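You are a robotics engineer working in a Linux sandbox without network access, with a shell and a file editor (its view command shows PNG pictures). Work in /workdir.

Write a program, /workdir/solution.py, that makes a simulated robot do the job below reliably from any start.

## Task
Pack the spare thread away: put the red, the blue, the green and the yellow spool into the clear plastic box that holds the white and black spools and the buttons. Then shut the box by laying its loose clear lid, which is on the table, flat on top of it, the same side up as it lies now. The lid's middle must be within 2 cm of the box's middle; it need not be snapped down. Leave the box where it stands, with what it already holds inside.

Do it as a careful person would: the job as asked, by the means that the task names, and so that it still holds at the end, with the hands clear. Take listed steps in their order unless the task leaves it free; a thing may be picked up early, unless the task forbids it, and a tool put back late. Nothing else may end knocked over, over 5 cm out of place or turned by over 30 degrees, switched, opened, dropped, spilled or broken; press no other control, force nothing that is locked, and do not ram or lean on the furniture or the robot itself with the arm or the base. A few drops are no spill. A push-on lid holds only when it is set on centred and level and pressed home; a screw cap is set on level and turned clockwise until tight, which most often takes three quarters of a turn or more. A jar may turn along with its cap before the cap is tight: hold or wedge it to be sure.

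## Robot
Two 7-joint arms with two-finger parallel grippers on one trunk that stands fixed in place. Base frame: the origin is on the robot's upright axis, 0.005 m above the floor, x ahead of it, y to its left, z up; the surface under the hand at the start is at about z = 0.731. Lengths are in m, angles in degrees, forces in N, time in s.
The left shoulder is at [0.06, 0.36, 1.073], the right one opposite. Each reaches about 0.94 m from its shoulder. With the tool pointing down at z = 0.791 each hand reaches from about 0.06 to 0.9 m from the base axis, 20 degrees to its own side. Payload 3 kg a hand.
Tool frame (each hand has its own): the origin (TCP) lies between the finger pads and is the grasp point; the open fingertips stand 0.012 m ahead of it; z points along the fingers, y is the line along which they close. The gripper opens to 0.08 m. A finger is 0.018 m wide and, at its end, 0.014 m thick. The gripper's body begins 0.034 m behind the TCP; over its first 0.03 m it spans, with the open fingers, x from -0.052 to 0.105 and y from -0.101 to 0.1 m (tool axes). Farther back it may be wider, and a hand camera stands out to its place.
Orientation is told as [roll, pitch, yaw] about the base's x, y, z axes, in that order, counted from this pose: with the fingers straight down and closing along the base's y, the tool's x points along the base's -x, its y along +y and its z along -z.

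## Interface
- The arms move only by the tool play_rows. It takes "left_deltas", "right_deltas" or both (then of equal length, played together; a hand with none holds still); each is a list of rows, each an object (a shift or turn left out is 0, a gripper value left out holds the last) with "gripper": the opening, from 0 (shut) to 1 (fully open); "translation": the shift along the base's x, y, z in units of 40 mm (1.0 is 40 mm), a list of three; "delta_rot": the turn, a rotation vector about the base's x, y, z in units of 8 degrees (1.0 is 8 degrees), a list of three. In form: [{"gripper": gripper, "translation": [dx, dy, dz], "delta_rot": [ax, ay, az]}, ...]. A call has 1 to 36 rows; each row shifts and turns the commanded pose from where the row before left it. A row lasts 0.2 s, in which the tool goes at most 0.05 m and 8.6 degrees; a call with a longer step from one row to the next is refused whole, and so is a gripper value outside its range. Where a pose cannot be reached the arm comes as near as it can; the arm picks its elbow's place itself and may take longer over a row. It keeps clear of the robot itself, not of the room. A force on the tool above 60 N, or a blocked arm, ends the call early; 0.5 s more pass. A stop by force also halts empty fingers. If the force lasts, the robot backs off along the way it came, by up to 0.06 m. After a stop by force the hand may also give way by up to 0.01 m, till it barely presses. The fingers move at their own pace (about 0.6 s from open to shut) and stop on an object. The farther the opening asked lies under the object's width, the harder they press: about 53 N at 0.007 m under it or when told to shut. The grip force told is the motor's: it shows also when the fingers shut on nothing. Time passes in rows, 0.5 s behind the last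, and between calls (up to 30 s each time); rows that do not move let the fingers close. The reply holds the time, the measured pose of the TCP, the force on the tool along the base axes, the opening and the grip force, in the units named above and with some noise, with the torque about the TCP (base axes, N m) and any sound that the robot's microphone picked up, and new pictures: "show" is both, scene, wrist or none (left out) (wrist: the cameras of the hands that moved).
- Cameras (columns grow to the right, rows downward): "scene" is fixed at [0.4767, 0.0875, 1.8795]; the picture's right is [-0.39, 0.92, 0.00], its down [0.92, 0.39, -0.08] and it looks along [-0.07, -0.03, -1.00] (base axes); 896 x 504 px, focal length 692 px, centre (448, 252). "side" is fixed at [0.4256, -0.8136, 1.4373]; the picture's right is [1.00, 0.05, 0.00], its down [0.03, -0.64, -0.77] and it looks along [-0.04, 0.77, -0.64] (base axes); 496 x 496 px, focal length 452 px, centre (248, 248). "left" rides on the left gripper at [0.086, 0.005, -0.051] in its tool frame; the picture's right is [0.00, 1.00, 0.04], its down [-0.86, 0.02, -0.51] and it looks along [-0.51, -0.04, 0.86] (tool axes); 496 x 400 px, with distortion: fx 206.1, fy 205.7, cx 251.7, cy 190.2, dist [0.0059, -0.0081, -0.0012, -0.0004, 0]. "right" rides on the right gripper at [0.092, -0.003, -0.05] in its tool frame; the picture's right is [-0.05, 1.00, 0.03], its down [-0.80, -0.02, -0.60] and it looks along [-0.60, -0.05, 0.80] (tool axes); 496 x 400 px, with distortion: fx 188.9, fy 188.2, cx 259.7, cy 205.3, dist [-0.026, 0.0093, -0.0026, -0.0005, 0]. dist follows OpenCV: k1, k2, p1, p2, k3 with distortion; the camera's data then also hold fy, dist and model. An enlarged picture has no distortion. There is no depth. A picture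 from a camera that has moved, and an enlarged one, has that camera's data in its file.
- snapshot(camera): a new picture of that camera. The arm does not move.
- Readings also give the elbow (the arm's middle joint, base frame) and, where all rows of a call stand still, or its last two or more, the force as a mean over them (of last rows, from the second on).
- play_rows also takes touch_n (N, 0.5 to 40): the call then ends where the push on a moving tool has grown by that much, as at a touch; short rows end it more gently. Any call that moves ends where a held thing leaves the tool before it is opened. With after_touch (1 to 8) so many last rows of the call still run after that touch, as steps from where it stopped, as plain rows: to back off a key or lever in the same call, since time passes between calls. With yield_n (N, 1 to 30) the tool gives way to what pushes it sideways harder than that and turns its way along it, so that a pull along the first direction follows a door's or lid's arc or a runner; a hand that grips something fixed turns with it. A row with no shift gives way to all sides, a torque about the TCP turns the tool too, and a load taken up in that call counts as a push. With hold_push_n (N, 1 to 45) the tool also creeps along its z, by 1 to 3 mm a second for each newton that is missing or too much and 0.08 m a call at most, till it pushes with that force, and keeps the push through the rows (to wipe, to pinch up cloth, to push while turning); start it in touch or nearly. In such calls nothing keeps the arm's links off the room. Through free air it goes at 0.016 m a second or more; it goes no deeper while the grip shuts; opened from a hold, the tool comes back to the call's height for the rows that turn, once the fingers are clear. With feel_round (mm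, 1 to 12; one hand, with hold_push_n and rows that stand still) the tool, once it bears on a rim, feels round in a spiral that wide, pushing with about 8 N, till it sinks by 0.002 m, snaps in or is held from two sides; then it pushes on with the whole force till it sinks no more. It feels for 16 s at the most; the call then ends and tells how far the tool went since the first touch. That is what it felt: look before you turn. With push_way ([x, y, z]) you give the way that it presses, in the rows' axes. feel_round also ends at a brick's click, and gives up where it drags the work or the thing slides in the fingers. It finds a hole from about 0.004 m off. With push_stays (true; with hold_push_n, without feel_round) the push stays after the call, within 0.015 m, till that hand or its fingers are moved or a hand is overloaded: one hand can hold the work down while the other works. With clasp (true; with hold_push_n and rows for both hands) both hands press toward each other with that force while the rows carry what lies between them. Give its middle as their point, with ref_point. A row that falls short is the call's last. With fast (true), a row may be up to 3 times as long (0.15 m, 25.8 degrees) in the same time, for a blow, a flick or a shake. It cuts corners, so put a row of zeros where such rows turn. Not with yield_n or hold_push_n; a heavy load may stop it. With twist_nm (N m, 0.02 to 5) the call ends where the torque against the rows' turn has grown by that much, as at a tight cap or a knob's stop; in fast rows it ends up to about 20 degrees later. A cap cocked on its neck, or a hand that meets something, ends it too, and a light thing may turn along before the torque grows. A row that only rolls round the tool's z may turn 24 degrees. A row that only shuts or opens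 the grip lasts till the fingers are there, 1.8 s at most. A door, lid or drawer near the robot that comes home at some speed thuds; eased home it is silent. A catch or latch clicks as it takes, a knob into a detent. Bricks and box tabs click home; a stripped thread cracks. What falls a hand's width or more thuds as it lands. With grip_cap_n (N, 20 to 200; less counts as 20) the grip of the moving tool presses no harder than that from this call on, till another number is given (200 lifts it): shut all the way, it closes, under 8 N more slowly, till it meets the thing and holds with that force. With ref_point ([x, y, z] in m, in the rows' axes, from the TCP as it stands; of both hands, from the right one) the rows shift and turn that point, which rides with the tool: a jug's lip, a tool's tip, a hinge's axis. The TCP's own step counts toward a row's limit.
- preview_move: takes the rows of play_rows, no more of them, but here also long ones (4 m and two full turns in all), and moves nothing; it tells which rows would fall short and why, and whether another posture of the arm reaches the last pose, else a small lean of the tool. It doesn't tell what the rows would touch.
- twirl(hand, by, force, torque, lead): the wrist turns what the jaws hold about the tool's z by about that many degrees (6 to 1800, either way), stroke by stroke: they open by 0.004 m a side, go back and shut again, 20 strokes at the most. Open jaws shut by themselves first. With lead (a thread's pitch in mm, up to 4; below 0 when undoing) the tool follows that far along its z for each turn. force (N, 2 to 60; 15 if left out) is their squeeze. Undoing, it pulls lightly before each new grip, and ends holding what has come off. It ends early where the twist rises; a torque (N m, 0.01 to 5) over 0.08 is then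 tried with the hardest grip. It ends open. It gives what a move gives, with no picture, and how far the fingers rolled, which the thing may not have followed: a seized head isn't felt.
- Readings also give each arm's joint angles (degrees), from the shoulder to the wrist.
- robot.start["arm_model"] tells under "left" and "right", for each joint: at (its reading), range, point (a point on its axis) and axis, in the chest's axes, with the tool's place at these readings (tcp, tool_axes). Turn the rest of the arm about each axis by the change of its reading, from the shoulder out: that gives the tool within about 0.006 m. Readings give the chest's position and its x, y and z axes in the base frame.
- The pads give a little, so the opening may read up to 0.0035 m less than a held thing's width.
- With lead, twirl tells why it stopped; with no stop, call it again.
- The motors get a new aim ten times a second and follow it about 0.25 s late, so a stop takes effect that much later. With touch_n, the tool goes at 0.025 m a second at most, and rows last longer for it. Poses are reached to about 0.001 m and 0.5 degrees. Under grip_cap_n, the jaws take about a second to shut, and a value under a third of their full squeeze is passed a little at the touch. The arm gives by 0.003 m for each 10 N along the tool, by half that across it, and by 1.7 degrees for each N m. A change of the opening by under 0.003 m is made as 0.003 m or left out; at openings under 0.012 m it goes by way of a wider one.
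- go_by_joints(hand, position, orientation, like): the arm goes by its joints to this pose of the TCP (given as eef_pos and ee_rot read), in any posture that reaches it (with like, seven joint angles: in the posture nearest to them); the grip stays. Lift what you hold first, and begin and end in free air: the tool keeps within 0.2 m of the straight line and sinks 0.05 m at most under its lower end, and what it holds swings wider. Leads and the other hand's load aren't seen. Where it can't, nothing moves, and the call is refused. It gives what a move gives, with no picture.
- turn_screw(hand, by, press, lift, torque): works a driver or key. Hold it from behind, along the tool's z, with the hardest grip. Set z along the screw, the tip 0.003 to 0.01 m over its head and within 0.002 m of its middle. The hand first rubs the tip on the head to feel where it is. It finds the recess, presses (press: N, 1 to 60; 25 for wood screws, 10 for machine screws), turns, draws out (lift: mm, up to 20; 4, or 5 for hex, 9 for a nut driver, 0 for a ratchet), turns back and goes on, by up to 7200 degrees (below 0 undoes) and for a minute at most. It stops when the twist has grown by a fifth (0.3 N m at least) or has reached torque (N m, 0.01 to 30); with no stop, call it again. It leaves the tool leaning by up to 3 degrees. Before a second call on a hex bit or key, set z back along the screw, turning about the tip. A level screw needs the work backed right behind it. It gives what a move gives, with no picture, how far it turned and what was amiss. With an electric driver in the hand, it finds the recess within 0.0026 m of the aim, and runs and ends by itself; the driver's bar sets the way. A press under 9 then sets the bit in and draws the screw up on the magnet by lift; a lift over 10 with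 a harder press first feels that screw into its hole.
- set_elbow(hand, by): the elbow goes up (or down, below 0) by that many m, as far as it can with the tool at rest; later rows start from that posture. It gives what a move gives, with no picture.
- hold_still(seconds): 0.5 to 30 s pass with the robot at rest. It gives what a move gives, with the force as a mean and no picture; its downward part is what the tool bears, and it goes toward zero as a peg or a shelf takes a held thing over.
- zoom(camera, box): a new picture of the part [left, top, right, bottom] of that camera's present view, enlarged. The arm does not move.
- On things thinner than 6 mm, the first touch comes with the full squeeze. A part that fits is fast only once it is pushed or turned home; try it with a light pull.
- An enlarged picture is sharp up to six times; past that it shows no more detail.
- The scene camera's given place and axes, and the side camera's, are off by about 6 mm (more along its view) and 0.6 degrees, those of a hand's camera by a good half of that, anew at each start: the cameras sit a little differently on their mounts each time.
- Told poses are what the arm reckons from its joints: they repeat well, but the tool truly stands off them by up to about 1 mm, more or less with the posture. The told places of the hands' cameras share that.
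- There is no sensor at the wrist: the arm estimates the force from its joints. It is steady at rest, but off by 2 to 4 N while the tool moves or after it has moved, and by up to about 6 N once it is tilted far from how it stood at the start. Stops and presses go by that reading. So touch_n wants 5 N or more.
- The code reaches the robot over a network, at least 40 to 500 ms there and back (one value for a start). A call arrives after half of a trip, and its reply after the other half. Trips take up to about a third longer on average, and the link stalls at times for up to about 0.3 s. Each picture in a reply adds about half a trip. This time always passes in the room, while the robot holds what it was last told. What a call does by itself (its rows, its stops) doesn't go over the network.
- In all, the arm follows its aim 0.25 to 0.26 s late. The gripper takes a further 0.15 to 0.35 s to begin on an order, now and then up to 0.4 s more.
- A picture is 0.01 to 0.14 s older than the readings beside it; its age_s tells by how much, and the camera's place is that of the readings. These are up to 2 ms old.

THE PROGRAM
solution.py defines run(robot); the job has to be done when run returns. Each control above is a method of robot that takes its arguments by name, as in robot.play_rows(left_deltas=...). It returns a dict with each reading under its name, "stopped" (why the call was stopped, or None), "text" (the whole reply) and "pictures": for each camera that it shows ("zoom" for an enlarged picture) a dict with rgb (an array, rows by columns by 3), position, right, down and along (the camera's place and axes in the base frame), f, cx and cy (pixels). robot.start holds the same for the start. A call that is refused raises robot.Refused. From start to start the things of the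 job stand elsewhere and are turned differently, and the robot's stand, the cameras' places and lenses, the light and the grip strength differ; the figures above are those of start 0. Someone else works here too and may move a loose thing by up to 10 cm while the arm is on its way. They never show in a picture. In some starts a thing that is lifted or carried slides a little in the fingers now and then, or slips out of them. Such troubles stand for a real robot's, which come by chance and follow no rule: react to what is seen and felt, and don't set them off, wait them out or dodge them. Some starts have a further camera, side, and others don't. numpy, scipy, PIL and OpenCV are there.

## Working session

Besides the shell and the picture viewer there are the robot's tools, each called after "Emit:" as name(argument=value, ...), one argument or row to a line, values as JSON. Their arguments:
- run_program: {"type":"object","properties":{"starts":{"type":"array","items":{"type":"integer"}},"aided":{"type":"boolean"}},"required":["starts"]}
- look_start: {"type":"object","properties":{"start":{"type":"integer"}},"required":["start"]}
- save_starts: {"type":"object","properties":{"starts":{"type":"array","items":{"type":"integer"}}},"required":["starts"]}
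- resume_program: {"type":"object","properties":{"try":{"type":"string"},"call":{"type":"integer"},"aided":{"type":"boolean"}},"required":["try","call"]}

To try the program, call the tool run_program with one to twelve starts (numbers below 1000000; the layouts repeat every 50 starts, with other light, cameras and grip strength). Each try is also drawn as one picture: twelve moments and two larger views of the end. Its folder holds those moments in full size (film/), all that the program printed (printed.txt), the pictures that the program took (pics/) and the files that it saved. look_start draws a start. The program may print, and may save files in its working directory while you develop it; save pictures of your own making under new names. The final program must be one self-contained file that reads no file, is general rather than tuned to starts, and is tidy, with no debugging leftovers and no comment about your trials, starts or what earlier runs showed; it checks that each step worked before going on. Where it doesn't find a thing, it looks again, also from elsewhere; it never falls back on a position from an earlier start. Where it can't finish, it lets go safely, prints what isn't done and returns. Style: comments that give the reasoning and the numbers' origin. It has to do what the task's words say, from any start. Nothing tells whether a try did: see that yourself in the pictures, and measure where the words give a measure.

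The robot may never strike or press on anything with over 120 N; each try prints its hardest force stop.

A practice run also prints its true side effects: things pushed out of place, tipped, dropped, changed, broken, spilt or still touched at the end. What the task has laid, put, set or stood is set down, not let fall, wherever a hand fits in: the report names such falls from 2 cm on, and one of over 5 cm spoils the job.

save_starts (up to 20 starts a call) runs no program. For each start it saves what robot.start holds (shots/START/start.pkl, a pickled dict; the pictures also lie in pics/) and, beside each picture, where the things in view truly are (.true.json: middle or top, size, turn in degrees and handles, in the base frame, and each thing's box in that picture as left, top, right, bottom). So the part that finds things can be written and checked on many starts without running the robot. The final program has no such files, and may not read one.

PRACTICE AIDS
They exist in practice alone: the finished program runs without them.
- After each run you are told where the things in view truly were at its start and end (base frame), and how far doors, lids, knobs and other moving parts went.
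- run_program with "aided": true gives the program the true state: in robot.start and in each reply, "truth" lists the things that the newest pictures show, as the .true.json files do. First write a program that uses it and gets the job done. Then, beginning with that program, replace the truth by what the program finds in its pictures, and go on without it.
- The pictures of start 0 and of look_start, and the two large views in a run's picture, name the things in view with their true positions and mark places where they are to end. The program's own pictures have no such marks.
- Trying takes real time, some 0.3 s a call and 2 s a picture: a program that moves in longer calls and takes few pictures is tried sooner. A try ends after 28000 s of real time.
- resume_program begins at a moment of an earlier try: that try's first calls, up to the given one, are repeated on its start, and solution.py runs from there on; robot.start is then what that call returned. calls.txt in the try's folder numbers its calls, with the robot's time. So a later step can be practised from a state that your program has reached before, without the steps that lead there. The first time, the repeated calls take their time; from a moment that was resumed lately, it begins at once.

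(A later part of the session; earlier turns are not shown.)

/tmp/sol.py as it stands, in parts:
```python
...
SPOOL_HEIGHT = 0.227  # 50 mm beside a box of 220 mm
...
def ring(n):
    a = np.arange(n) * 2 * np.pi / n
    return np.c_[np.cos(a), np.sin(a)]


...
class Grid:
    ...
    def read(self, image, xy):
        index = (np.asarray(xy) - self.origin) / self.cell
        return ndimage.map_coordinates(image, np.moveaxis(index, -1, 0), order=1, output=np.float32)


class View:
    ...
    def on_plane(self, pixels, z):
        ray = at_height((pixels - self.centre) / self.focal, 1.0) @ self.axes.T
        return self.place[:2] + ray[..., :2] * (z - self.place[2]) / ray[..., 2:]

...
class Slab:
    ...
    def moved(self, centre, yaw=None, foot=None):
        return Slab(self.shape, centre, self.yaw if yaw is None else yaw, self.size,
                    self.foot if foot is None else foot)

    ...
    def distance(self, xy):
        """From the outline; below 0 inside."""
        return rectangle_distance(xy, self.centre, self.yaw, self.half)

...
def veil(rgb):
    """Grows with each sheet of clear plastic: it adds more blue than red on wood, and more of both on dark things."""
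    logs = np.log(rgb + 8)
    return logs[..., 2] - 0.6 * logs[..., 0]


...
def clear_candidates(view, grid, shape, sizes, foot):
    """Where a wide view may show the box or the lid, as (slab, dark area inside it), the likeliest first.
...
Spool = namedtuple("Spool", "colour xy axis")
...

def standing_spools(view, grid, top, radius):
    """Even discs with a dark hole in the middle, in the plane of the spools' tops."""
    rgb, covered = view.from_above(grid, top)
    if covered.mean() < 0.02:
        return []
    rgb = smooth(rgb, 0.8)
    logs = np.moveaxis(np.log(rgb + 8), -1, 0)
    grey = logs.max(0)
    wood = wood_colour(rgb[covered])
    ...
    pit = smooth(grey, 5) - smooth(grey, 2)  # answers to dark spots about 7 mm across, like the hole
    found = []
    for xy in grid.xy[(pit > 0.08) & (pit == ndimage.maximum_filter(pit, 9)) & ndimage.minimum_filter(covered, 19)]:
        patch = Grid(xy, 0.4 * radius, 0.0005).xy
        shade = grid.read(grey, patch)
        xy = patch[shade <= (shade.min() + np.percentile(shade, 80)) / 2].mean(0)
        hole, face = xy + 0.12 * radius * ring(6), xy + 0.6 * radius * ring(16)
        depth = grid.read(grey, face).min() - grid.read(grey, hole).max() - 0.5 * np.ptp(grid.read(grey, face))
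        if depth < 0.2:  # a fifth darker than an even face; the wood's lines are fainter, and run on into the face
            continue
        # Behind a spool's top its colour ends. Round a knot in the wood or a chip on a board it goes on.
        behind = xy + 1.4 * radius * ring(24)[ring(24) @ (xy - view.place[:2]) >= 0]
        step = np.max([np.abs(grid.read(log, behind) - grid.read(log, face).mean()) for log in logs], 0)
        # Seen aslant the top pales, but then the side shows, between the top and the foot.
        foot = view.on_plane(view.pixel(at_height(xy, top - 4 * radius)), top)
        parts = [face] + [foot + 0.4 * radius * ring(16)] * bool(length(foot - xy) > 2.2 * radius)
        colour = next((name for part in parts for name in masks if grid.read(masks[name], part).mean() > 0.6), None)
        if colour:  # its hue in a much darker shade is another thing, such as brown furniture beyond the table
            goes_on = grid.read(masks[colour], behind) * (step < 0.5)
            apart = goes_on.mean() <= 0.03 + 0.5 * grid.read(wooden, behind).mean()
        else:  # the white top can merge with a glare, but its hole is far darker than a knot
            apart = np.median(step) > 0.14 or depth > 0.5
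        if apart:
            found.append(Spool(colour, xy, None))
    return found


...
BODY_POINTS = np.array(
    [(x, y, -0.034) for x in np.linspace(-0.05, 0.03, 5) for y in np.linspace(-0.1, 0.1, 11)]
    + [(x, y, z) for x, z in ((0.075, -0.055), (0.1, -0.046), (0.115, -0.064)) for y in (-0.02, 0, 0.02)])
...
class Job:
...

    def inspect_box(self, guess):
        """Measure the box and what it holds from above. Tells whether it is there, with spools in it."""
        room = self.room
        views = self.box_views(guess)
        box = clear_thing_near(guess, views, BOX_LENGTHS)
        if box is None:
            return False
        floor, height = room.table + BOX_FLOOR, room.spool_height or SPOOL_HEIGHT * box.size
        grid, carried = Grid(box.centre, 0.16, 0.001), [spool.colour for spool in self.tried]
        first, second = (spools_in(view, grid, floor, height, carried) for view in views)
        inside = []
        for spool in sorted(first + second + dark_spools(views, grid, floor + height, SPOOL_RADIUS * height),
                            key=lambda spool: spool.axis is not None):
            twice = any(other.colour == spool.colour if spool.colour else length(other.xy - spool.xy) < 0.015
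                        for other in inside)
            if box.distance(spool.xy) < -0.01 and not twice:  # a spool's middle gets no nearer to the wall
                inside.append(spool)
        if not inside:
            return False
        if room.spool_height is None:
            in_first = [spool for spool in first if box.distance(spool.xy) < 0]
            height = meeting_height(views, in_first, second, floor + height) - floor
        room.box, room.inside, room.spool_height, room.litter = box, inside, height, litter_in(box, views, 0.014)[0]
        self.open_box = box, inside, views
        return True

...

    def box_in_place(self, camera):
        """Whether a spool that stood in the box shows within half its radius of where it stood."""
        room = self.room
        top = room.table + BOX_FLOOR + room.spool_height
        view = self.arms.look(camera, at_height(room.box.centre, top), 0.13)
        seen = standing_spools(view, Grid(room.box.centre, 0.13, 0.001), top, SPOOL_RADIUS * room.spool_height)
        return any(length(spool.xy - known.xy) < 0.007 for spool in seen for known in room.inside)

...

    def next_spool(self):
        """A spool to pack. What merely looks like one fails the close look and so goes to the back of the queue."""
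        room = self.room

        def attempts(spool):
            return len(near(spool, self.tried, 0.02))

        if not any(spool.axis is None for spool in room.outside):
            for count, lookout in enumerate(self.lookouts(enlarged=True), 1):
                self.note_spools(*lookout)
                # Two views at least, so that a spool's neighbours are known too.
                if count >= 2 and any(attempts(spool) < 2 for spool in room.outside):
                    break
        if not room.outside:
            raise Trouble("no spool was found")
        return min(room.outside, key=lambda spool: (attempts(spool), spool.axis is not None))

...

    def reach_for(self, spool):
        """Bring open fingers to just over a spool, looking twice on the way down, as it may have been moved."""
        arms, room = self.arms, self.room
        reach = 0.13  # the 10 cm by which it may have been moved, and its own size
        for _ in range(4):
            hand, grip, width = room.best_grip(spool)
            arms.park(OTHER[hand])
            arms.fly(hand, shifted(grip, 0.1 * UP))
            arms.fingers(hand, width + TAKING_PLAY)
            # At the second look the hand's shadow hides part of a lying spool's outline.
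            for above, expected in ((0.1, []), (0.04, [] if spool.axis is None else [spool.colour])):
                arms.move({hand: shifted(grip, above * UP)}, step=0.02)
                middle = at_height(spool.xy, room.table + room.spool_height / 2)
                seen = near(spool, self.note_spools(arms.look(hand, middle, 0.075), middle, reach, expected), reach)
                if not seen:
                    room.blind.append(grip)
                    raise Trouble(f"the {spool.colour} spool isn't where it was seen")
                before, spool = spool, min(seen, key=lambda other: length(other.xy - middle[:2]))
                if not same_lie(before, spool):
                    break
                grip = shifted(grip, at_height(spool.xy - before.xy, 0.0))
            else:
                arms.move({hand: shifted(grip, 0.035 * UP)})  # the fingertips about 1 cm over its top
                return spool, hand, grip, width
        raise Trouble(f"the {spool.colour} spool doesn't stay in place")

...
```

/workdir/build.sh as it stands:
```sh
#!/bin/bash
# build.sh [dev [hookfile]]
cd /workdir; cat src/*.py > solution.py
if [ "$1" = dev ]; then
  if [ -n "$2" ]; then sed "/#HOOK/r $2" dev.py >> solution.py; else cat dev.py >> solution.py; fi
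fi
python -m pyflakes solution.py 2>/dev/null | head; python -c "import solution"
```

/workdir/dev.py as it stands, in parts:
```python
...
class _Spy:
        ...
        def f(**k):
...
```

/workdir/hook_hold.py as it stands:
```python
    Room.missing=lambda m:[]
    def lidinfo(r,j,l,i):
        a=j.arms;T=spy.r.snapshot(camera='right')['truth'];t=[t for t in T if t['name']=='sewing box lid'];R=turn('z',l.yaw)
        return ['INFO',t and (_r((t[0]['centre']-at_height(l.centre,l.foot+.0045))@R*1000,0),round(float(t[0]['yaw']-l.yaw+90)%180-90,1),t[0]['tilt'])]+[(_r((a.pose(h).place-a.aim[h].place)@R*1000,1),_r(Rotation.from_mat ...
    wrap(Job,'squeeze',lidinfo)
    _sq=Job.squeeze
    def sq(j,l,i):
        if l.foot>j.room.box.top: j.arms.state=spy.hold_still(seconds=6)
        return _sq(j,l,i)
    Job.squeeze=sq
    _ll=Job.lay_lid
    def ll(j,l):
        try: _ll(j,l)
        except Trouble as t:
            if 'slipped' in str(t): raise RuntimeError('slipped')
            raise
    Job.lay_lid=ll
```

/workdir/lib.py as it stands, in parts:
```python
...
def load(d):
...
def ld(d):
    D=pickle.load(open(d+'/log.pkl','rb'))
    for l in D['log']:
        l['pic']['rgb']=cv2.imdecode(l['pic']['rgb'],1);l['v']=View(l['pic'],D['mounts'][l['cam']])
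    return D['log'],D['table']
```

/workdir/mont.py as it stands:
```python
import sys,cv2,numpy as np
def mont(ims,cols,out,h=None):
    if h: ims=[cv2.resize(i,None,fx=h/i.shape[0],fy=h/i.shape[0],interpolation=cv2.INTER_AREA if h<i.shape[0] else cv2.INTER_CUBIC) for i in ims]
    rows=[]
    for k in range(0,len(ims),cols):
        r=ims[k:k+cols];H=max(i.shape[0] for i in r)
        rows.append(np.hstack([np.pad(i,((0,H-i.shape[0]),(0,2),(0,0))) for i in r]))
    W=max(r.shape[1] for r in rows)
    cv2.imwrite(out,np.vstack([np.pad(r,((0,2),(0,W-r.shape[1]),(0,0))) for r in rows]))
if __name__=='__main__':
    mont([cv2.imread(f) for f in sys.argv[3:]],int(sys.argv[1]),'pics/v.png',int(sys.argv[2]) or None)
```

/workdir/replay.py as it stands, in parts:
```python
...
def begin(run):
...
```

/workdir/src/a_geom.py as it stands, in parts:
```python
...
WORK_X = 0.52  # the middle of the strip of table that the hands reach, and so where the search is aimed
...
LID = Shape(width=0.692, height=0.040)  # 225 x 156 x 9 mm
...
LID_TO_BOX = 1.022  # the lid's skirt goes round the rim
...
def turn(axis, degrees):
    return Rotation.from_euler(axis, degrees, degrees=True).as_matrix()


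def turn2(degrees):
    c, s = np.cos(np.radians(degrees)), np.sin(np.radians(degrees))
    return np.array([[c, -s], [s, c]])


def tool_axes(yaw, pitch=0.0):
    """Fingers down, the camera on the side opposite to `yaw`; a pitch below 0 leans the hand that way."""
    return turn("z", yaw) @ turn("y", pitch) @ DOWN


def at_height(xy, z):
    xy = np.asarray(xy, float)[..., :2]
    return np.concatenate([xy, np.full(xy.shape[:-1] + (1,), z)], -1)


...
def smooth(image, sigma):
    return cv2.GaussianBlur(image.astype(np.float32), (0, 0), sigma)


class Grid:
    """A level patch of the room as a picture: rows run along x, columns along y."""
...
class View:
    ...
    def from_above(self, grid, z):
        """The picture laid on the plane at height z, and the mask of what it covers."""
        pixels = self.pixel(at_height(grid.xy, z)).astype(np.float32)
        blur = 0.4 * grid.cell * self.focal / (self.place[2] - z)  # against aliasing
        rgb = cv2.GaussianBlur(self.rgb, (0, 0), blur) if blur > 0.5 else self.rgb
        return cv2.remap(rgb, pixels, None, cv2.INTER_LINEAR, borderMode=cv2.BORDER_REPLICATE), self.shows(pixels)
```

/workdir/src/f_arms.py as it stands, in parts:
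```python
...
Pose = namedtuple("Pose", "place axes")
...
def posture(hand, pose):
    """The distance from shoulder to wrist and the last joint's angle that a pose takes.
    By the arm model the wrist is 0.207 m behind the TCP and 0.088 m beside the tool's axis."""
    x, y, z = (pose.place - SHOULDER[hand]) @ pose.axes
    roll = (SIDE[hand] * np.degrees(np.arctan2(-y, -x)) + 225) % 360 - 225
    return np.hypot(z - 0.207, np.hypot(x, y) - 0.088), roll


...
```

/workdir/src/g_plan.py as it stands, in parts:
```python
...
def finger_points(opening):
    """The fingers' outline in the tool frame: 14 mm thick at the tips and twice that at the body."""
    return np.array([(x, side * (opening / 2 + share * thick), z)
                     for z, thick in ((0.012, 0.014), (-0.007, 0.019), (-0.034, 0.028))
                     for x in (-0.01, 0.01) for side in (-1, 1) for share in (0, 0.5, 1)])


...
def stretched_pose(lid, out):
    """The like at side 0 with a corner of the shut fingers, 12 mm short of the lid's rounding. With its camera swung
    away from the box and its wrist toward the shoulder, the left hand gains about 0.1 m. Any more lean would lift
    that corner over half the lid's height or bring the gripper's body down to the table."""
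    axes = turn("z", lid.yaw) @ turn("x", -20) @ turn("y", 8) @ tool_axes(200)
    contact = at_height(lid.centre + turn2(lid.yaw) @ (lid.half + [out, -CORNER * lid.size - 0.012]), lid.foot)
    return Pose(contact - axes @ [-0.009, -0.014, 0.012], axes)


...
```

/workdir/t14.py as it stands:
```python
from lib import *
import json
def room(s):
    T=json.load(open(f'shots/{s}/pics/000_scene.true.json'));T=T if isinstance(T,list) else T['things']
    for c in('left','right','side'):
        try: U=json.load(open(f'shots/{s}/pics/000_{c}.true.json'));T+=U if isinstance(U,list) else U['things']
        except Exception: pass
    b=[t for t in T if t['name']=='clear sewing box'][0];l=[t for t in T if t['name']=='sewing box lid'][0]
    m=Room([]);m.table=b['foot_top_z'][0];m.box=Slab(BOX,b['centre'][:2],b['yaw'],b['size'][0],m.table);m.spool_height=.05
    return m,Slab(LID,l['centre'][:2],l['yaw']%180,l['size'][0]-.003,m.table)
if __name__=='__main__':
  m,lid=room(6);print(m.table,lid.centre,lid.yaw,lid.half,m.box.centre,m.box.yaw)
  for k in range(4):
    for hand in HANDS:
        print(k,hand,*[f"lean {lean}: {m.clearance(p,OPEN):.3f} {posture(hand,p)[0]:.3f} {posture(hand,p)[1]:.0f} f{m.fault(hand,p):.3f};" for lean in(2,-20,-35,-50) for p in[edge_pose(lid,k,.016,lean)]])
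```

```bash
cd /workdir && ./build.sh && head -12 lib.py && cat > t43.py <<'E'
from t14 import *
from multiprocessing import Pool
B=BODY_POINTS
TIP=np.array([(x,y,.012) for x in(-.009,.009) for y in(-.014,.014)])
def pose(lid,out,psi,o,s,aside):
    axes = turn("z", lid.yaw) @ turn("x", -s) @ turn("y", o) @ tool_axes(180+psi)
    contact = at_height(lid.centre + turn2(lid.yaw) @ [lid.half[0]+out, aside], lid.foot)
    p=Pose(contact - axes @ [-0.009, -0.014, 0.012], axes);h=lid.foot-(TIP@axes.T+p.place)[:,2].min()
    return p,h
def g(a):
    psi,o,s,aside=a;R=[]
    for n in(44,32):
        m,lid=room(n)
        for sh in np.arange(-.1,.1,.002):
            l=lid.moved(lid.centre+sh*turn2(lid.yaw)[:,0]);p,h=pose(l,.014,psi,o,s,aside)
            P=np.r_[B,finger_points(0)]@p.axes.T+p.place
            if np.maximum(m.box.distance(P[:,:2]),3*(P[:,2]-m.box.top)).min()<.006:break
            st=posture('left',pose(l,-.006,psi,o,s,aside)[0])[0]
        R+=[st,sh]
    return a,np.round(R,3),round((P[:len(B),2]-m.table).min()*1e3),round(h*1e3,1)
if __name__=='__main__':
  m,l=room(44);print(l.half,l.size,m.table,m.box.top)
  with Pool(2) as P: R=P.map(g,list(product((0,20,45),(2,8,14),(0,20),(.05,)))+[(0,14,0,.06),(0,14,0,.07),(0,18,0,.06),(0,18,0,.07),(0,14,5,.06),(0,14,10,.06),(0,2,24,.058),(0,5,24,.058)])
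  for r in R: print(*r)
E
python t43.py
```

```text
import glob,pickle,time,sys
src=''.join(open(f).read() for f in sorted(glob.glob('/workdir/src/*.py')))
open('/tmp/sol.py','w').write(src)
exec(compile(src,'/tmp/sol.py','exec'))
from mont import mont
np.set_printoptions(precision=4,suppress=True,linewidth=170)
def load(d):
    L=pickle.load(open(d+'/log.pkl','rb'))
    mounts={c:np.zeros(6) for c in('scene','left','right')}
    for l in L:
        p=l['pic']
        if 'dist' in p:
[0.1085 0.0751] 0.217 0.743 0.815292
(0, 2, 0, 0.05) [ 0.78  -0.016  0.739  0.008] 45 0.6
(0, 2, 20, 0.05) [0.729 0.006 0.702 0.016] 13 0.6
(0, 8, 0, 0.05) [ 0.769 -0.024  0.726  0.002] 40 2.5
(0, 8, 20, 0.05) [ 0.73  -0.012  0.692  0.008] 8 2.4
(0, 14, 0, 0.05) [ 0.758 -0.028  0.714 -0.004] 30 4.4
(0, 14, 20, 0.05) [ 0.723 -0.02   0.684  0.   ] 4 4.1
(20, 2, 0, 0.05) [0.759 0.002 0.726 0.016] 43 0.9
(20, 2, 20, 0.05) [0.719 0.012 0.692 0.022] 11 2.7
(20, 8, 0, 0.05) [ 0.747 -0.004  0.715  0.008] 35 3.7
(20, 8, 20, 0.05) [0.711 0.004 0.682 0.014] 10 4.3
(20, 14, 0, 0.05) [ 0.737 -0.01   0.702  0.004] 26 6.4
(20, 14, 20, 0.05) [ 0.704 -0.002  0.672  0.008] 8 6.0
(45, 2, 0, 0.05) [ 0.763 -0.01   0.717  0.02 ] 42 1.1
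(45, 2, 20, 0.05) [0.724 0.    0.683 0.026] 14 4.8
(45, 8, 0, 0.05) [ 0.75  -0.014  0.701  0.018] 30 4.5
(45, 8, 20, 0.05) [ 0.715 -0.006  0.672  0.02 ] 17 6.0
(45, 14, 0, 0.05) [ 0.737 -0.016  0.687  0.014] 18 7.9
(45, 14, 20, 0.05) [ 0.706 -0.01   0.661  0.016] 9 7.2
(0, 14, 0, 0.06) [ 0.749 -0.024  0.706  0.   ] 30 4.4
(0, 14, 0, 0.07) [ 0.739 -0.018  0.699  0.002] 30 4.4
(0, 18, 0, 0.06) [ 0.742 -0.026  0.699 -0.004] 21 5.6
(0, 18, 0, 0.07) [ 0.733 -0.022  0.693 -0.002] 21 5.6
(0, 14, 5, 0.06) [ 0.74  -0.022  0.699  0.   ] 28 4.3
(0, 14, 10, 0.06) [ 0.731 -0.02   0.69   0.002] 20 4.3
(0, 2, 24, 0.058) [0.714 0.014 0.693 0.018] 6 0.6
(0, 5, 24, 0.058) [ 0.72  -0.002  0.687  0.014] 4 1.4
```

```bash
cd /workdir && cp -r src src_bak6 && cat src/*.py | sed 's/turn("x", -20) @ turn("y", 8) @ tool_axes(200)/turn("x", -20) @ turn("y", 2) @ tool_axes(200)/' > solution.py; sed "/#HOOK/r hook_hold.py" dev.py >> solution.py; grep -n 'tool_axes(200)' solution.py
```

```text
779:    axes = turn("z", lid.yaw) @ turn("x", -20) @ turn("y", 2) @ tool_axes(200)
```

Emit:
run_program(
  starts=[1021,1018,1044],
  aided=true,
)

```text
start 1021: the program ran to its end; ended at 338 s after 152 calls; force stops 0; side effects: none; picture: runs/043_start1021/film.png
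truly, at the start (base frame, m): thread spool middle [0.412, 0.357, 0.76], turned -101.0 degrees; clear sewing box middle [0.51, -0.098, 0.772], turned -85.0 degrees; thread spool middle [0.432, 0.144, 0.76], turned 29.0 degrees; thread spool middle [0.408, 0.241, 0.76], turned 119.0 degrees; thread spool middle [0.561, 0.39, 0.76], turned -114.0 degrees; sewing box lid middle [0.42, -0.393, 0.74], turned -92.0 degrees; lid middle [0.894, -0.129, 0.85], turned -89.0 degrees; thread spool middle [0.53, -0.096, 0.763], turned -85.0 degrees; small steel dish middle [0.752, -0.139, 0.749], turned -105.0 degrees; cleaning brush middle [0.708, -0.046, 0.743], turned 8.0 degrees; coat button middle [0.528, -0.14, 0.741], turned -85.0 degrees; coat button middle [0.531, -0.172, 0.741], turned -85.0 degrees; cross-head screwdriver middle [0.748, 0.002, 0.741], turned -2.0 degrees; black test lead plug middle [0.699, -0.33, 0.772], turned -92.0 degrees; thread spool middle [0.473, -0.062, 0.763], turned -85.0 degrees; scrap tray middle [0.688, 0.32, 0.75], turned -86.0 degrees
truly, at the end (base frame, m): thread spool middle [0.412, 0.357, 0.76], turned -101.0 degrees; clear sewing box middle [0.509, -0.098, 0.772], turned -85.0 degrees; thread spool middle [0.432, 0.144, 0.76], turned 29.0 degrees; thread spool middle [0.408, 0.241, 0.76], turned 119.0 degrees; thread spool middle [0.561, 0.39, 0.76], turned -114.0 degrees; sewing box lid middle [0.509, -0.098, 0.809], turned -84.0 degrees
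truly, parts that move: multimeter dial turns from 0 (shut) to 100 (open) degrees: 0 at the start, 0 to 0 on the way, 0 at the end; kitchen scale tare button slides from 0 (shut) to 2 (open) mm: -0 at the start, -0 to -0 on the way, -0 at the end

start 1018: the program ran to its end; ended at 299 s after 135 calls; force stops 0; side effects: none; picture: runs/043_start1018/film.png
truly, at the start (base frame, m): thread spool middle [0.53, 0.124, 0.823], turned 70.0 degrees; clear sewing box middle [0.673, 0.082, 0.834], turned -87.0 degrees; thread spool middle [0.546, 0.388, 0.823], turned -172.0 degrees; thread spool middle [0.561, 0.446, 0.823], turned 27.0 degrees; thread spool middle [0.662, 0.378, 0.823], turned -68.0 degrees; sewing box lid middle [0.581, -0.441, 0.8], turned -87.0 degrees; coat button middle [0.645, 0.0, 0.801], turned -87.0 degrees; coat button middle [0.692, 0.002, 0.801], turned -87.0 degrees; thread spool middle [0.693, 0.083, 0.828], turned -87.0 degrees; coat button middle [0.643, 0.034, 0.801], turned -87.0 degrees; coat button middle [0.69, 0.036, 0.801], turned -87.0 degrees; thread spool middle [0.634, 0.122, 0.828], turned -87.0 degrees; cross-head screwdriver middle [0.866, 0.004, 0.801], turned 12.0 degrees; small steel dish middle [0.89, -0.15, 0.81], turned -62.0 degrees; star screwdriver middle [0.893, 0.039, 0.801], turned 4.0 degrees; cleaning brush middle [0.907, -0.048, 0.804], turned 35.0 degrees
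truly, at the end (base frame, m): thread spool middle [0.53, 0.124, 0.823], turned 70.0 degrees; clear sewing box middle [0.671, 0.084, 0.834], turned -87.0 degrees; thread spool middle [0.546, 0.388, 0.823], turned -172.0 degrees; thread spool middle [0.561, 0.446, 0.823], turned 27.0 degrees; thread spool middle [0.662, 0.378, 0.823], turned -68.0 degrees; sewing box lid middle [0.671, 0.084, 0.874], turned -86.0 degrees
truly, parts that move: multimeter dial turns from 0 (shut) to 100 (open) degrees: 0 at the start, 0 to 0 on the way, 0 at the end

start 1044: the program ran to its end; ended at 410 s after 172 calls; force stops 0; side effects: none; picture: runs/043_start1044/film.png
truly, at the start (base frame, m): thread spool middle [0.55, 0.185, 0.767], turned 50.0 degrees; clear sewing box middle [0.63, -0.075, 0.779], turned 70.0 degrees; thread spool middle [0.622, 0.359, 0.767], turned -10.0 degrees; thread spool middle [0.615, 0.317, 0.767], turned -73.0 degrees; thread spool middle [0.69, 0.23, 0.767], turned -145.0 degrees; sewing box lid middle [0.641, -0.41, 0.747], turned -83.0 degrees; scrap circuit board middle [0.784, 0.367, 0.748], turned -76.0 degrees; scrap tray middle [0.797, 0.313, 0.757], turned -76.0 degrees; scrap circuit board middle [0.797, 0.314, 0.748], turned -76.0 degrees; scrap circuit board middle [0.81, 0.262, 0.748], turned -76.0 degrees; thread spool middle [0.611, -0.068, 0.771], turned 70.0 degrees; thread spool middle [0.649, -0.122, 0.771], turned 70.0 degrees; coat button middle [0.631, -0.029, 0.748], turned 70.0 degrees; coat button middle [0.672, -0.043, 0.748], turned 70.0 degrees
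truly, at the end (base frame, m): thread spool middle [0.55, 0.185, 0.767], turned 50.0 degrees; clear sewing box middle [0.63, -0.072, 0.779], turned 72.0 degrees; thread spool middle [0.622, 0.359, 0.767], turned -10.0 degrees; thread spool middle [0.615, 0.317, 0.767], turned -73.0 degrees; thread spool middle [0.69, 0.23, 0.767], turned -145.0 degrees; sewing box lid middle [0.629, -0.072, 0.816], turned -108.0 degrees; pen middle [0.18, 0.844, 0.931], turned -6.0 degrees; repair ticket middle [0.014, 0.801, 0.926], turned 7.0 degrees
truly, parts that move: kitchen scale tare button slides from 0 (shut) to 2 (open) mm: -0 at the start, -0 to -0 on the way, -0 at the end; multimeter dial turns from 0 (shut) to 100 (open) degrees: 0 at the start, 0 to 0 on the way, 0 at the end
```

```bash
cd /workdir && for s in 1021 1018 1044; do grep -E 'INFO|lid_path|best_push|lid_around|TEXT|feel' runs/043_start$s/log.txt | sed 's/squeeze//; s/, /,/g' | cut -c1-150 | awk '!/INFO/ || (n++%5==0)'; echo; done
```

```text
55|104.1 [19] best_push 0.014 ('right',[0.426,-0.267,0.751],[-0.003,-0.066,0.0],-0.82,0.0)
60|121.5 [19] feel r [0.3,0.3,3.7] [0.0,-0.7,1.7] 0.0799
73|142.6 [22] best_push 0.006 None
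83|161.1 [24] lid_around ('err',[0.3,-0.4,-0.0,-2.9]) [0.0,0.0,0.0]
88|166.6 [26] lid_around ('err',[0.3,-0.4,-0.0,-2.9]) [0.0,0.0,0.0]
90|179.2 [26] feel l [-0.6,-0.0,3.7] [0.9,0.4,-0.3] 0.0
93|191.5 [26] feel r [-0.0,-0.2,3.9] [-0.5,0.5,2.7] 0.0799
96|196.4 [26]  INFO ([0.0,-1.0,-0.0],0.0,0) ([4.4,-1.2,0.6],[-0.1,-0.5,0.2]) ([-4.7,-1.1,0.8],[-0.2,0.5,0.3])
98|199.1 [26] lid_path [0.419,-0.449] [0.492,-0.321] [0.51,-0.097] 7 0.0 fault 0.006 far True
104|228.6 [26]  INFO ([1.0,-2.0,-3.0],-0.2,1) ([7.2,-1.9,-4.3],[0.0,-1.0,0.2]) ([-5.4,-1.0,0.7],[-0.1,0.6,0.1])
114|273.4 [26]  INFO ([1.0,-1.0,-3.0],0.8,1) ([7.2,-1.4,-3.4],[0.1,-0.8,-0.2]) ([-5.4,-0.8,-0.7],[-0.1,0.3,0.2])
136|331.3 [30] lid_around ('err',[-0.7,0.5,0.6,-2.4]) [0.0,0.0,2.0]

55|104.6 [19] best_push 0.006 None
64|122.4 [21] lid_around ('err',[0.2,-0.3,-0.4,-2.6]) [0.0,0.0,0.0]
69|127.6 [23] lid_around ('err',[2.2,-0.3,-0.4,-2.6]) [2.0,0.0,0.0]
71|140.1 [23] feel l [0.2,0.8,4.7] [-1.1,0.7,2.7] 0.0
74|152.5 [23] feel r [0.6,0.5,4.1] [-0.8,-2.2,1.7] 0.0799
77|157.3 [23]  INFO ([-2.0,-1.0,0.0],0.4,0) ([3.0,-1.1,0.3],[0.1,-0.5,-0.0]) ([-6.2,0.0,1.2],[-0.1,0.4,0.0])
80|161.2 [23] lid_path [0.581,-0.441] [0.614,-0.25] [0.672,0.084] 0 0.001 fault 0.006 far True
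84|181.5 [23]  INFO ([-2.0,-1.0,-2.0],0.4,1) ([6.1,-1.8,-4.6],[0.2,-1.0,0.2]) ([-8.8,-0.3,1.5],[-0.1,0.6,-0.1])
94|227.5 [23]  INFO ([-1.0,-2.0,-3.0],0.4,1) ([6.4,-1.6,-3.0],[0.3,-0.7,0.2]) ([-8.8,-1.2,-0.7],[0.1,0.5,0.0])
104|273.4 [23]  INFO ([-2.0,-3.0,-3.0],0.4,1) ([5.1,-1.4,-2.2],[0.2,-0.4,0.3]) ([-9.8,-3.1,-1.7],[0.2,0.6,0.4])
118|293.8 [27] lid_around ('err',[-0.6,1.5,0.6,-3.1]) [0.0,2.0,2.0]

55|115.6 [19] best_push 0.026 ('right',[0.656,-0.534,0.758],[-0.005,0.046,0.0],-0.82,0.0)
60|132.7 [19] feel r [0.9,0.4,3.5] [1.3,-0.7,3.1] 0.0799
73|156.4 [22] best_push 0.02 ('right',[0.623,-0.25,0.758],[0.003,-0.026,0.0],-0.82,0.0)
78|176.3 [22] feel r [0.3,-0.4,3.7] [0.3,-0.5,-0.7] 0.0799
91|198.7 [25] best_push 0.017 None
103|221.4 [27] lid_around ('err',[-0.9,0.4,2.3,-2.2]) [0.0,0.0,2.0]
108|228.0 [29] lid_around ('err',[-0.9,0.4,0.3,-2.2]) [0.0,0.0,0.0]
110|241.5 [29] feel l [0.3,-0.1,3.4] [-1.4,0.7,-0.3] 0.0
113|254.9 [29] feel r [0.4,0.0,3.7] [-1.3,0.6,4.4] 0.0799
116|260.4 [29]  INFO ([-0.0,-1.0,-1.0],-0.3,0) ([3.4,-0.7,0.7],[0.3,-0.4,-0.2]) ([-5.8,0.6,0.4],[-0.2,0.3,-0.1])
119|265.6 [29] lid_path [0.639,-0.389] [0.635,-0.274] [0.629,-0.073] -26 0.002 fault 0.017 far True
123|286.5 [29]  INFO ([-0.0,-2.0,-2.0],0.1,1) ([6.7,-2.4,-3.6],[0.4,-0.6,0.1]) ([-8.1,-0.5,1.2],[-0.3,0.7,-0.1])
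133|334.3 [29]  INFO ([1.0,-2.0,-3.0],-0.2,1) ([8.6,-1.5,-2.3],[0.5,-0.7,0.1]) ([-6.7,-0.7,-0.0],[-0.2,0.4,-0.0])
143|381.6 [29]  INFO ([1.0,-1.0,-2.0],0.5,0) ([8.3,-0.2,-0.3],[0.2,-0.4,0.3]) ([-6.2,-0.3,-1.6],[0.1,0.6,0.2])
155|403.4 [32] lid_around ('err',[-1.9,1.0,0.5,-3.6]) [-2.0,-2.0,2.0]
```

```bash
cd /workdir && ./build.sh && cat > t44.py <<'E'
from replay import *
from mont import mont
def picno(run,call):
    k=sum(1 for l in open(f'runs/{run}/calls.txt') if int(l.split()[0])<=call and 'zoom' in l)
    return sorted(int(f.split('/')[-1].split('_')[0]) for f in glob.glob(f'runs/{run}/pics/*_zoom.png'))[k-1]
import pickle
D={}
ims=[]
for run,calls in(('038_start1018',dict(b0=(159,'left'),b1=(162,'left'),s0=(164,'scene'),a0=(212,'left'),a1=(215,'left'),s1=(225,'scene'),c0=(228,'left'),c1=(231,'left'))),
                 ('038_start1021',dict(b0=(460,'left'),b1=(463,'left'),s0=(499,'scene'),a0=(545,'left'),a1=(548,'left'),s1=(558,'scene'),c0=(561,'right'),c1=(564,'right')))):
    r,j,v=begin(run);V={k:v(picno(run,c),cam) for k,(c,cam) in calls.items()};D[run]=(j.room.box,j.room.table,V)
    b=j.room.box
    for s,d in clear_candidates(V['s1'],Grid((WORK_X,0),(.34,.75),.003),LID,[LID_TO_BOX*b.size],j.room.table): print(s.centre,s.yaw,d,b.distance(s.centre))
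    g=Grid(b.centre,(.2,.4),.002)
    ims+=[V[k].from_above(g,b.foot+.04)[0][...,::-1].astype(np.uint8) for k in('s1','a0','c0')]
    d=veil(smooth(V['s1'].from_above(g,b.foot+.04)[0],2))-veil(smooth(V['s0'].from_above(g,b.foot+.04)[0],2))
    ims.append(np.dstack([np.clip(128+d*800,0,255).astype(np.uint8)]*3))
mont(ims,4,'pics/v.png');pickle.dump(D,open('/tmp/lean.pkl','wb'))
E
python t44.py | grep -v -e '^cal' -e scene
```

```text
[0.67209445 0.08321645] 92.51233106766732 0.22890829056920833 0.8743036859222089 0.05471218195921024 [Spool(colour=None, xy=array([0.63343497, 0.12340611]), axis=None), Spool(colour=None, xy=array([0.69336804, 0.08383909]), axis=None)]
[0.664 0.078] 92.0 0.00117 -0.06974239416850385
[ 0.646 -0.051] 88.0 0.00019800000000000002 0.018489466057113838
[0.661 0.18 ] 92.0 0.000333 -0.017277307325034533
[0.67  0.303] 92.0 0.0 0.10520995680758465
[ 0.415 -0.591] 0.0 0.000531 0.5861235344715434
[ 0.51048626 -0.09720721] 94.59411516779318 0.21392771978113412 0.8082891002062893 0.04856159239031743 [Spool(colour=None, xy=array([ 0.47366169, -0.06135633]), axis=None), Spool(colour=None, xy=array([ 0.52997133, -0.09572214]), axis=None)]
[ 0.493 -0.3  ] 84.0 0.0 0.09377678975416981
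[ 0.514 -0.099] 92.0 0.002169 -0.0695904930450056
[ 0.508 -0.201] 80.0 0.0010350000000000001 -0.0037036860002842703
[0.697 0.33 ] 96.0 0.000234 0.3376940752240683
[0.715 0.018] 8.0 0.000585 0.14013501191725009
```

View /workdir/pics/v.png

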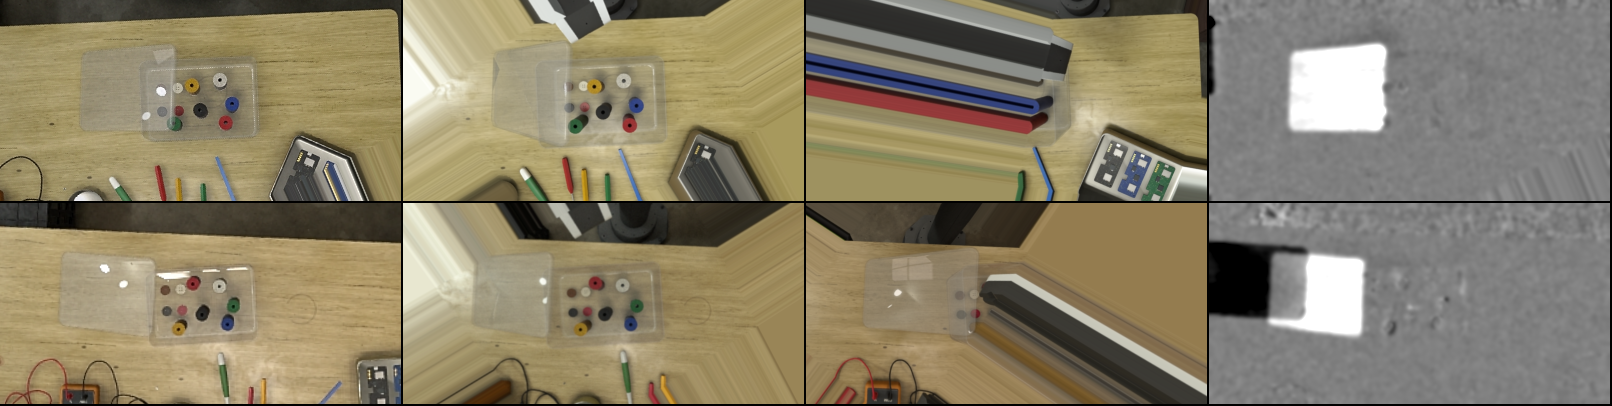

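```bash
cd /workdir && sed -n 12,60p lib.py; cat > t45.py <<'E'
# hole depth with and without the face's even shading, true against false
from lib import *
import inspect
from multiprocessing import Pool
from t14 import room
cv2.setNumThreads(1)
s=open('/tmp/sol.py').read().replace("        if depth < 0.2:","        F=grid.read(grey,face);F=F-ring(16)@(F@ring(16))/8;d2=F.min()-grid.read(grey,hole).max()-.5*np.ptp(F)\n        if max(depth,d2) < 0.1:").replace("found.append(Spool(colour, xy, None))","found.append((colour, xy, depth,d2))")
G={};exec(s,G)
def f(d):
    try: L,z=ld(d)
    except Exception: return []
    m,lid=room(int(d.split('start')[1])%50);h=m.box.size*SPOOL_HEIGHT;R=[]
    for i,l in enumerate(L):
        if l['tag'] not in('reach_for','next_spool','inspect_box','box_in_place'):continue
        v=l['v'];c=v.on_plane(np.array(v.rgb.shape[1::-1])/2,z);g=Grid(c,.3 if l['tag']=='next_spool' else .15,.001)
        T=np.array([t['centre'][:2] for t in l['truth'] if t['name']=='thread spool']).reshape(-1,2)
        for col,xy,d1,d2 in G['standing_spools'](v,g,z+h,h/4):
            R.append((d[5:],i,l['tag'],col,d1,d2,v.from_above(Grid(xy,.025,.0005),z+h)[0][...,::-1].astype(np.uint8) if min(d1,d2)<.3 else None))
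    return R
R=sum(Pool(2).map(f,sorted(glob.glob('runs/01[4-9]*')+glob.glob('runs/02[6-9]*')+glob.glob('runs/03[23]*'))),[])
pickle.dump(R,open('/tmp/depth.pkl','wb'));print(len(R))
E
time python t45.py; grep -h inspect_box runs/0[1-4]*/log.txt | grep -v '\[\] [0-9]* \[\]' | sed -E 's/.* ([0-9.]+) \[([0-9.]+)\] [0-9]+ (.*)/\1 \2 \3/' | uniq | awk '{printf "%.1f(%s %s%s) ", ($1-$2)*1000,$2,$3,$4}' | cut -c1-1800
```

```text
        if 'dist' in p:
            K=np.array([[p['f'],0,p['cx']-.5],[0,p['fy'],p['cy']-.5],[0,0,1]]);K2=K.copy();K2[1,1]=p['f']
            p['rgb']=cv2.undistort(p['rgb'],K,np.array(p['dist']),None,K2)
        l['v']=View(p,mounts[l['cam']])
    return L,mounts
def tr(l,n): return [t for t in l['truth'] if t['name']==n]
def loadcal(d):
    L,m=load(d)
    z,q=rough_table_height(L[0]['v'],L[6]['v'],[.48,.3])
    pairs=[(l['v'],s['v'],[.48,.3 if l['cam']=='left' else -.33]) for l in L if l['tag']=='survey' for s in (L[2:4] if l['cam']=='left' else L[1:3])]
    z,n=calibrate(pairs,m,z)
    return L,z
def err(s,t): return np.r_[(s.centre-t['centre'][:2])*1000,(s.yaw-t['yaw']+90)%180-90,(s.size-t['size'][0])*1000].round(1)
def draw(v,slabs):
    im=np.ascontiguousarray(v.rgb[...,::-1].astype(np.uint8))
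    for s,c in zip(slabs,((0,0,255),(255,0,0),(0,255,0))):
        for k in range(4):
            for p in v.pixel(s.side(k,np.linspace(-1,1,9),v.place)[0]):
                if np.abs(p).max()<5000: cv2.circle(im,tuple(np.round(p).astype(int)),1,c,-1)
    return im
def drawsp(v,S,z,h,im=None):
    im=np.ascontiguousarray(v.rgb[...,::-1].astype(np.uint8)) if im is None else im
    for s in S:
        p=v.pixel(at_height(s.xy,z+(h if s.axis is None else h/4)))
        cv2.putText(im,(s.colour or 'n')[0]+('' if s.axis is None else 'L'),(int(p[0])+8,int(p[1])),0,.6,(255,255,0),2);cv2.circle(im,(int(p[0]),int(p[1])),2,(255,255,0),-1)
    return im
def ld(d):
    D=pickle.load(open(d+'/log.pkl','rb'))
    for l in D['log']:
        l['pic']['rgb']=cv2.imdecode(l['pic']['rgb'],1);l['v']=View(l['pic'],D['mounts'][l['cam']])
    return D['log'],D['table']
6678
0.8(0.049 [[0.803,0.882]]) -2.0(0.056 [[0.795,0.873]]) -3.8(0.056 [[0.812,0.893]]) -0.5(0.048 [[0.735,0.808]]) -1.2(0.049 [[0.782,0.859]]) -51.0(0.051 [[0.789,0.866]]) -3.1(0.056 [[0.812,0.893]]) -1.2(0.049 [[0.782,0.859]]) -1.2(0.058 [[0.822,0.903]]) -0.6(0.048 [[0.734,0.806]]) -0.1(0.048 [[0.734,0.805]]) -0.5(0.051 [[0.789,0.866]]) -0.8(0.056 [[0.818,0.898]]) 0.9(0.046 [[0.732,0.805]]) -1.6(0.051 [[0.789,0.866]]) 0.4(0.053 [[0.824,0.905]]) 0.0(0.048 [[0.735,0.808]]) -0.8(0.049 [[0.782,0.859]]) -1.7(0.046 [[0.725,0.797]]) -0.6(0.056 [[0.823,0.904]]) -1.7(0.05 [[0.732,0.804]]) 0.4(0.045 [[0.724,0.795]]) 0.5(0.045 [[0.729,0.801]]) 0.3(0.048 [[0.709,0.779]]) -0.8(0.047 [[0.694,0.763]]) -0.2(0.047 [[0.707,0.778]]) 1.6(0.05 [[0.798,0.877]]) -1.4(0.05 [[0.732,0.804]]) -1.4(0.047 [[0.694,0.763]]) -1.1(0.045 [[0.724,0.795]]) -0.2(0.046 [[0.705,0.775]]) -2.4(0.047 [[0.707,0.778]]) 1.0(0.05 [[0.798,0.877]]) -1.3(0.05 [[0.732,0.804]])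 -0.3(0.047 [[0.694,0.763]]) -1.2(0.046 [[0.705,0.775]]) -0.9(0.047 [[0.707,0.778]]) 0.7(0.05 [[0.798,0.877]]) 1.2(0.047 [[0.694,0.763]]) -0.7(0.046 [[0.705,0.775]]) -1.9(0.047 [[0.707,0.778]]) -1.7(0.047 [[0.707,0.778]]) 1.6(0.05 [[0.798,0.877]]) 0.4(0.05 [[0.798,0.877]]) -1.4(0.05 [[0.732,0.804]]) -0.6(0.045 [[0.724,0.795]]) -1.9(0.047 [[0.707,0.778]]) 0.7(0.05 [[0.798,0.877]]) 0.4(0.05 [[0.807,0.887]]) -1.2(0.053 [[0.799,0.879]]) 0.2(0.05 [[0.807,0.887]]) -0.1(0.046 [[0.712,0.782]]) -0.2(0.056 [[0.795,0.873]]) -0.2(0.048 [[0.735,0.808]]) -0.7(0.056 [[0.795,0.873]]) 1.4(0.05 [[0.807,0.887]]) -2.1(0.051 [[0.789,0.866]]) -3.4(0.056 [[0.795,0.873]]) 2.3(0.05 [[0.807,0.887]]) -2.2(0.05 [[0.747,0.82]]) 0.5(0.046 [[0.725,0.797]]) -0.1(0.048 [[0.735,0.808]]) -1.7(0.055 [[0.809,0.888]]) 1.5(0.046 [[0.732,0.805]]) 1.0(0.048 [[0.709,0.779]]) 0.2(0.048 [[0.70
real	1m54.805s
user	3m22.092s
sys	0m9.371s
```

```bash
cd /workdir && cat > t46.py <<'E'
from lib import *
R=pickle.load(open('/tmp/depth.pkl','rb'))
def lab(r):
    im=r[6].copy();cv2.putText(im,f"{(r[3] or 'n')[0]} {r[4]:.2f} {r[5]:.2f}",(1,10),0,.38,(255,255,0),1);cv2.putText(im,r[2][:5],(1,97),0,.38,(255,255,0),1);return im
A=[r for r in R if r[4]<.2<=r[5]];B=[r for r in R if r[5]<.2<=r[4]];C=[r for r in R if r[3] and r[5]<.2 and r[4]<.2]
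print(len(A),len([r for r in A if r[3]]),len(B),len(C))
print('reach_for coloured lowest', sorted((round(float(r[4]),2),round(float(r[5]),2)) for r in R if r[3] and r[2]=='reach_for')[:15])
blank=[np.zeros((101,101,3),np.uint8)]
mont([lab(r) for r in sorted(A,key=lambda r:(r[3] is None,-r[5]))][:70]+blank+[lab(r) for r in B][:8]+blank+[lab(r) for r in C][:32],16,'pics/v.png')
E
python t46.py
```

```text
622 9 1 42
reach_for coloured lowest [(-0.06, 0.11), (0.01, 0.15), (0.22, 0.53), (0.25, 0.48), (0.26, 0.26), (0.27, 0.49), (0.28, 0.5), (0.28, 0.51), (0.28, 0.53), (0.3, 0.46), (0.3, 0.49), (0.34, 0.82), (0.36, 0.53), (0.37, 0.51), (0.37, 0.52)]
```

View /workdir/pics/v.png

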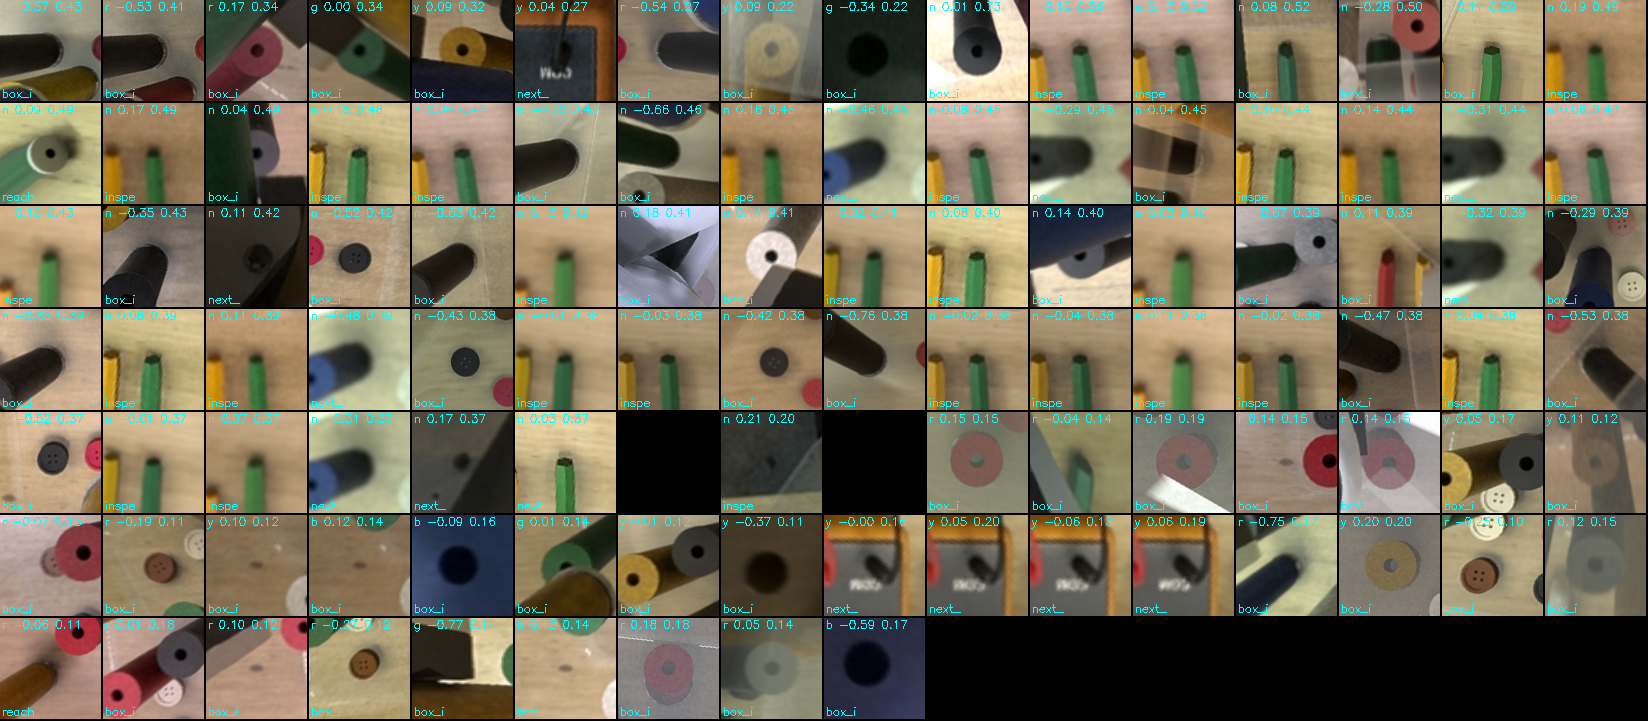

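```bash
cd /workdir && sed -i 's/F=F-ring(16)@(F@ring(16))\/8;d2=F.min()-grid.read(grey,hole).max()-.5\*np.ptp(F)/d2=F.min()-grid.read(grey,hole).max()/' t45.py && python t45.py && sed -i 's/\[:70\]/[:22]/; s/\[:32\]/[:24]/' t46.py && python t46.py
```

```text
7340
912 19 0 33
reach_for coloured lowest [(-0.19, 0.16), (-0.17, 0.13), (-0.16, 0.15), (-0.15, 0.16), (-0.06, 0.18), (-0.02, 0.27), (-0.01, 0.19), (0.0, 0.19), (0.01, 0.21), (0.22, 0.39), (0.25, 0.39), (0.26, 0.33), (0.27, 0.4), (0.28, 0.41), (0.28, 0.42)]
```

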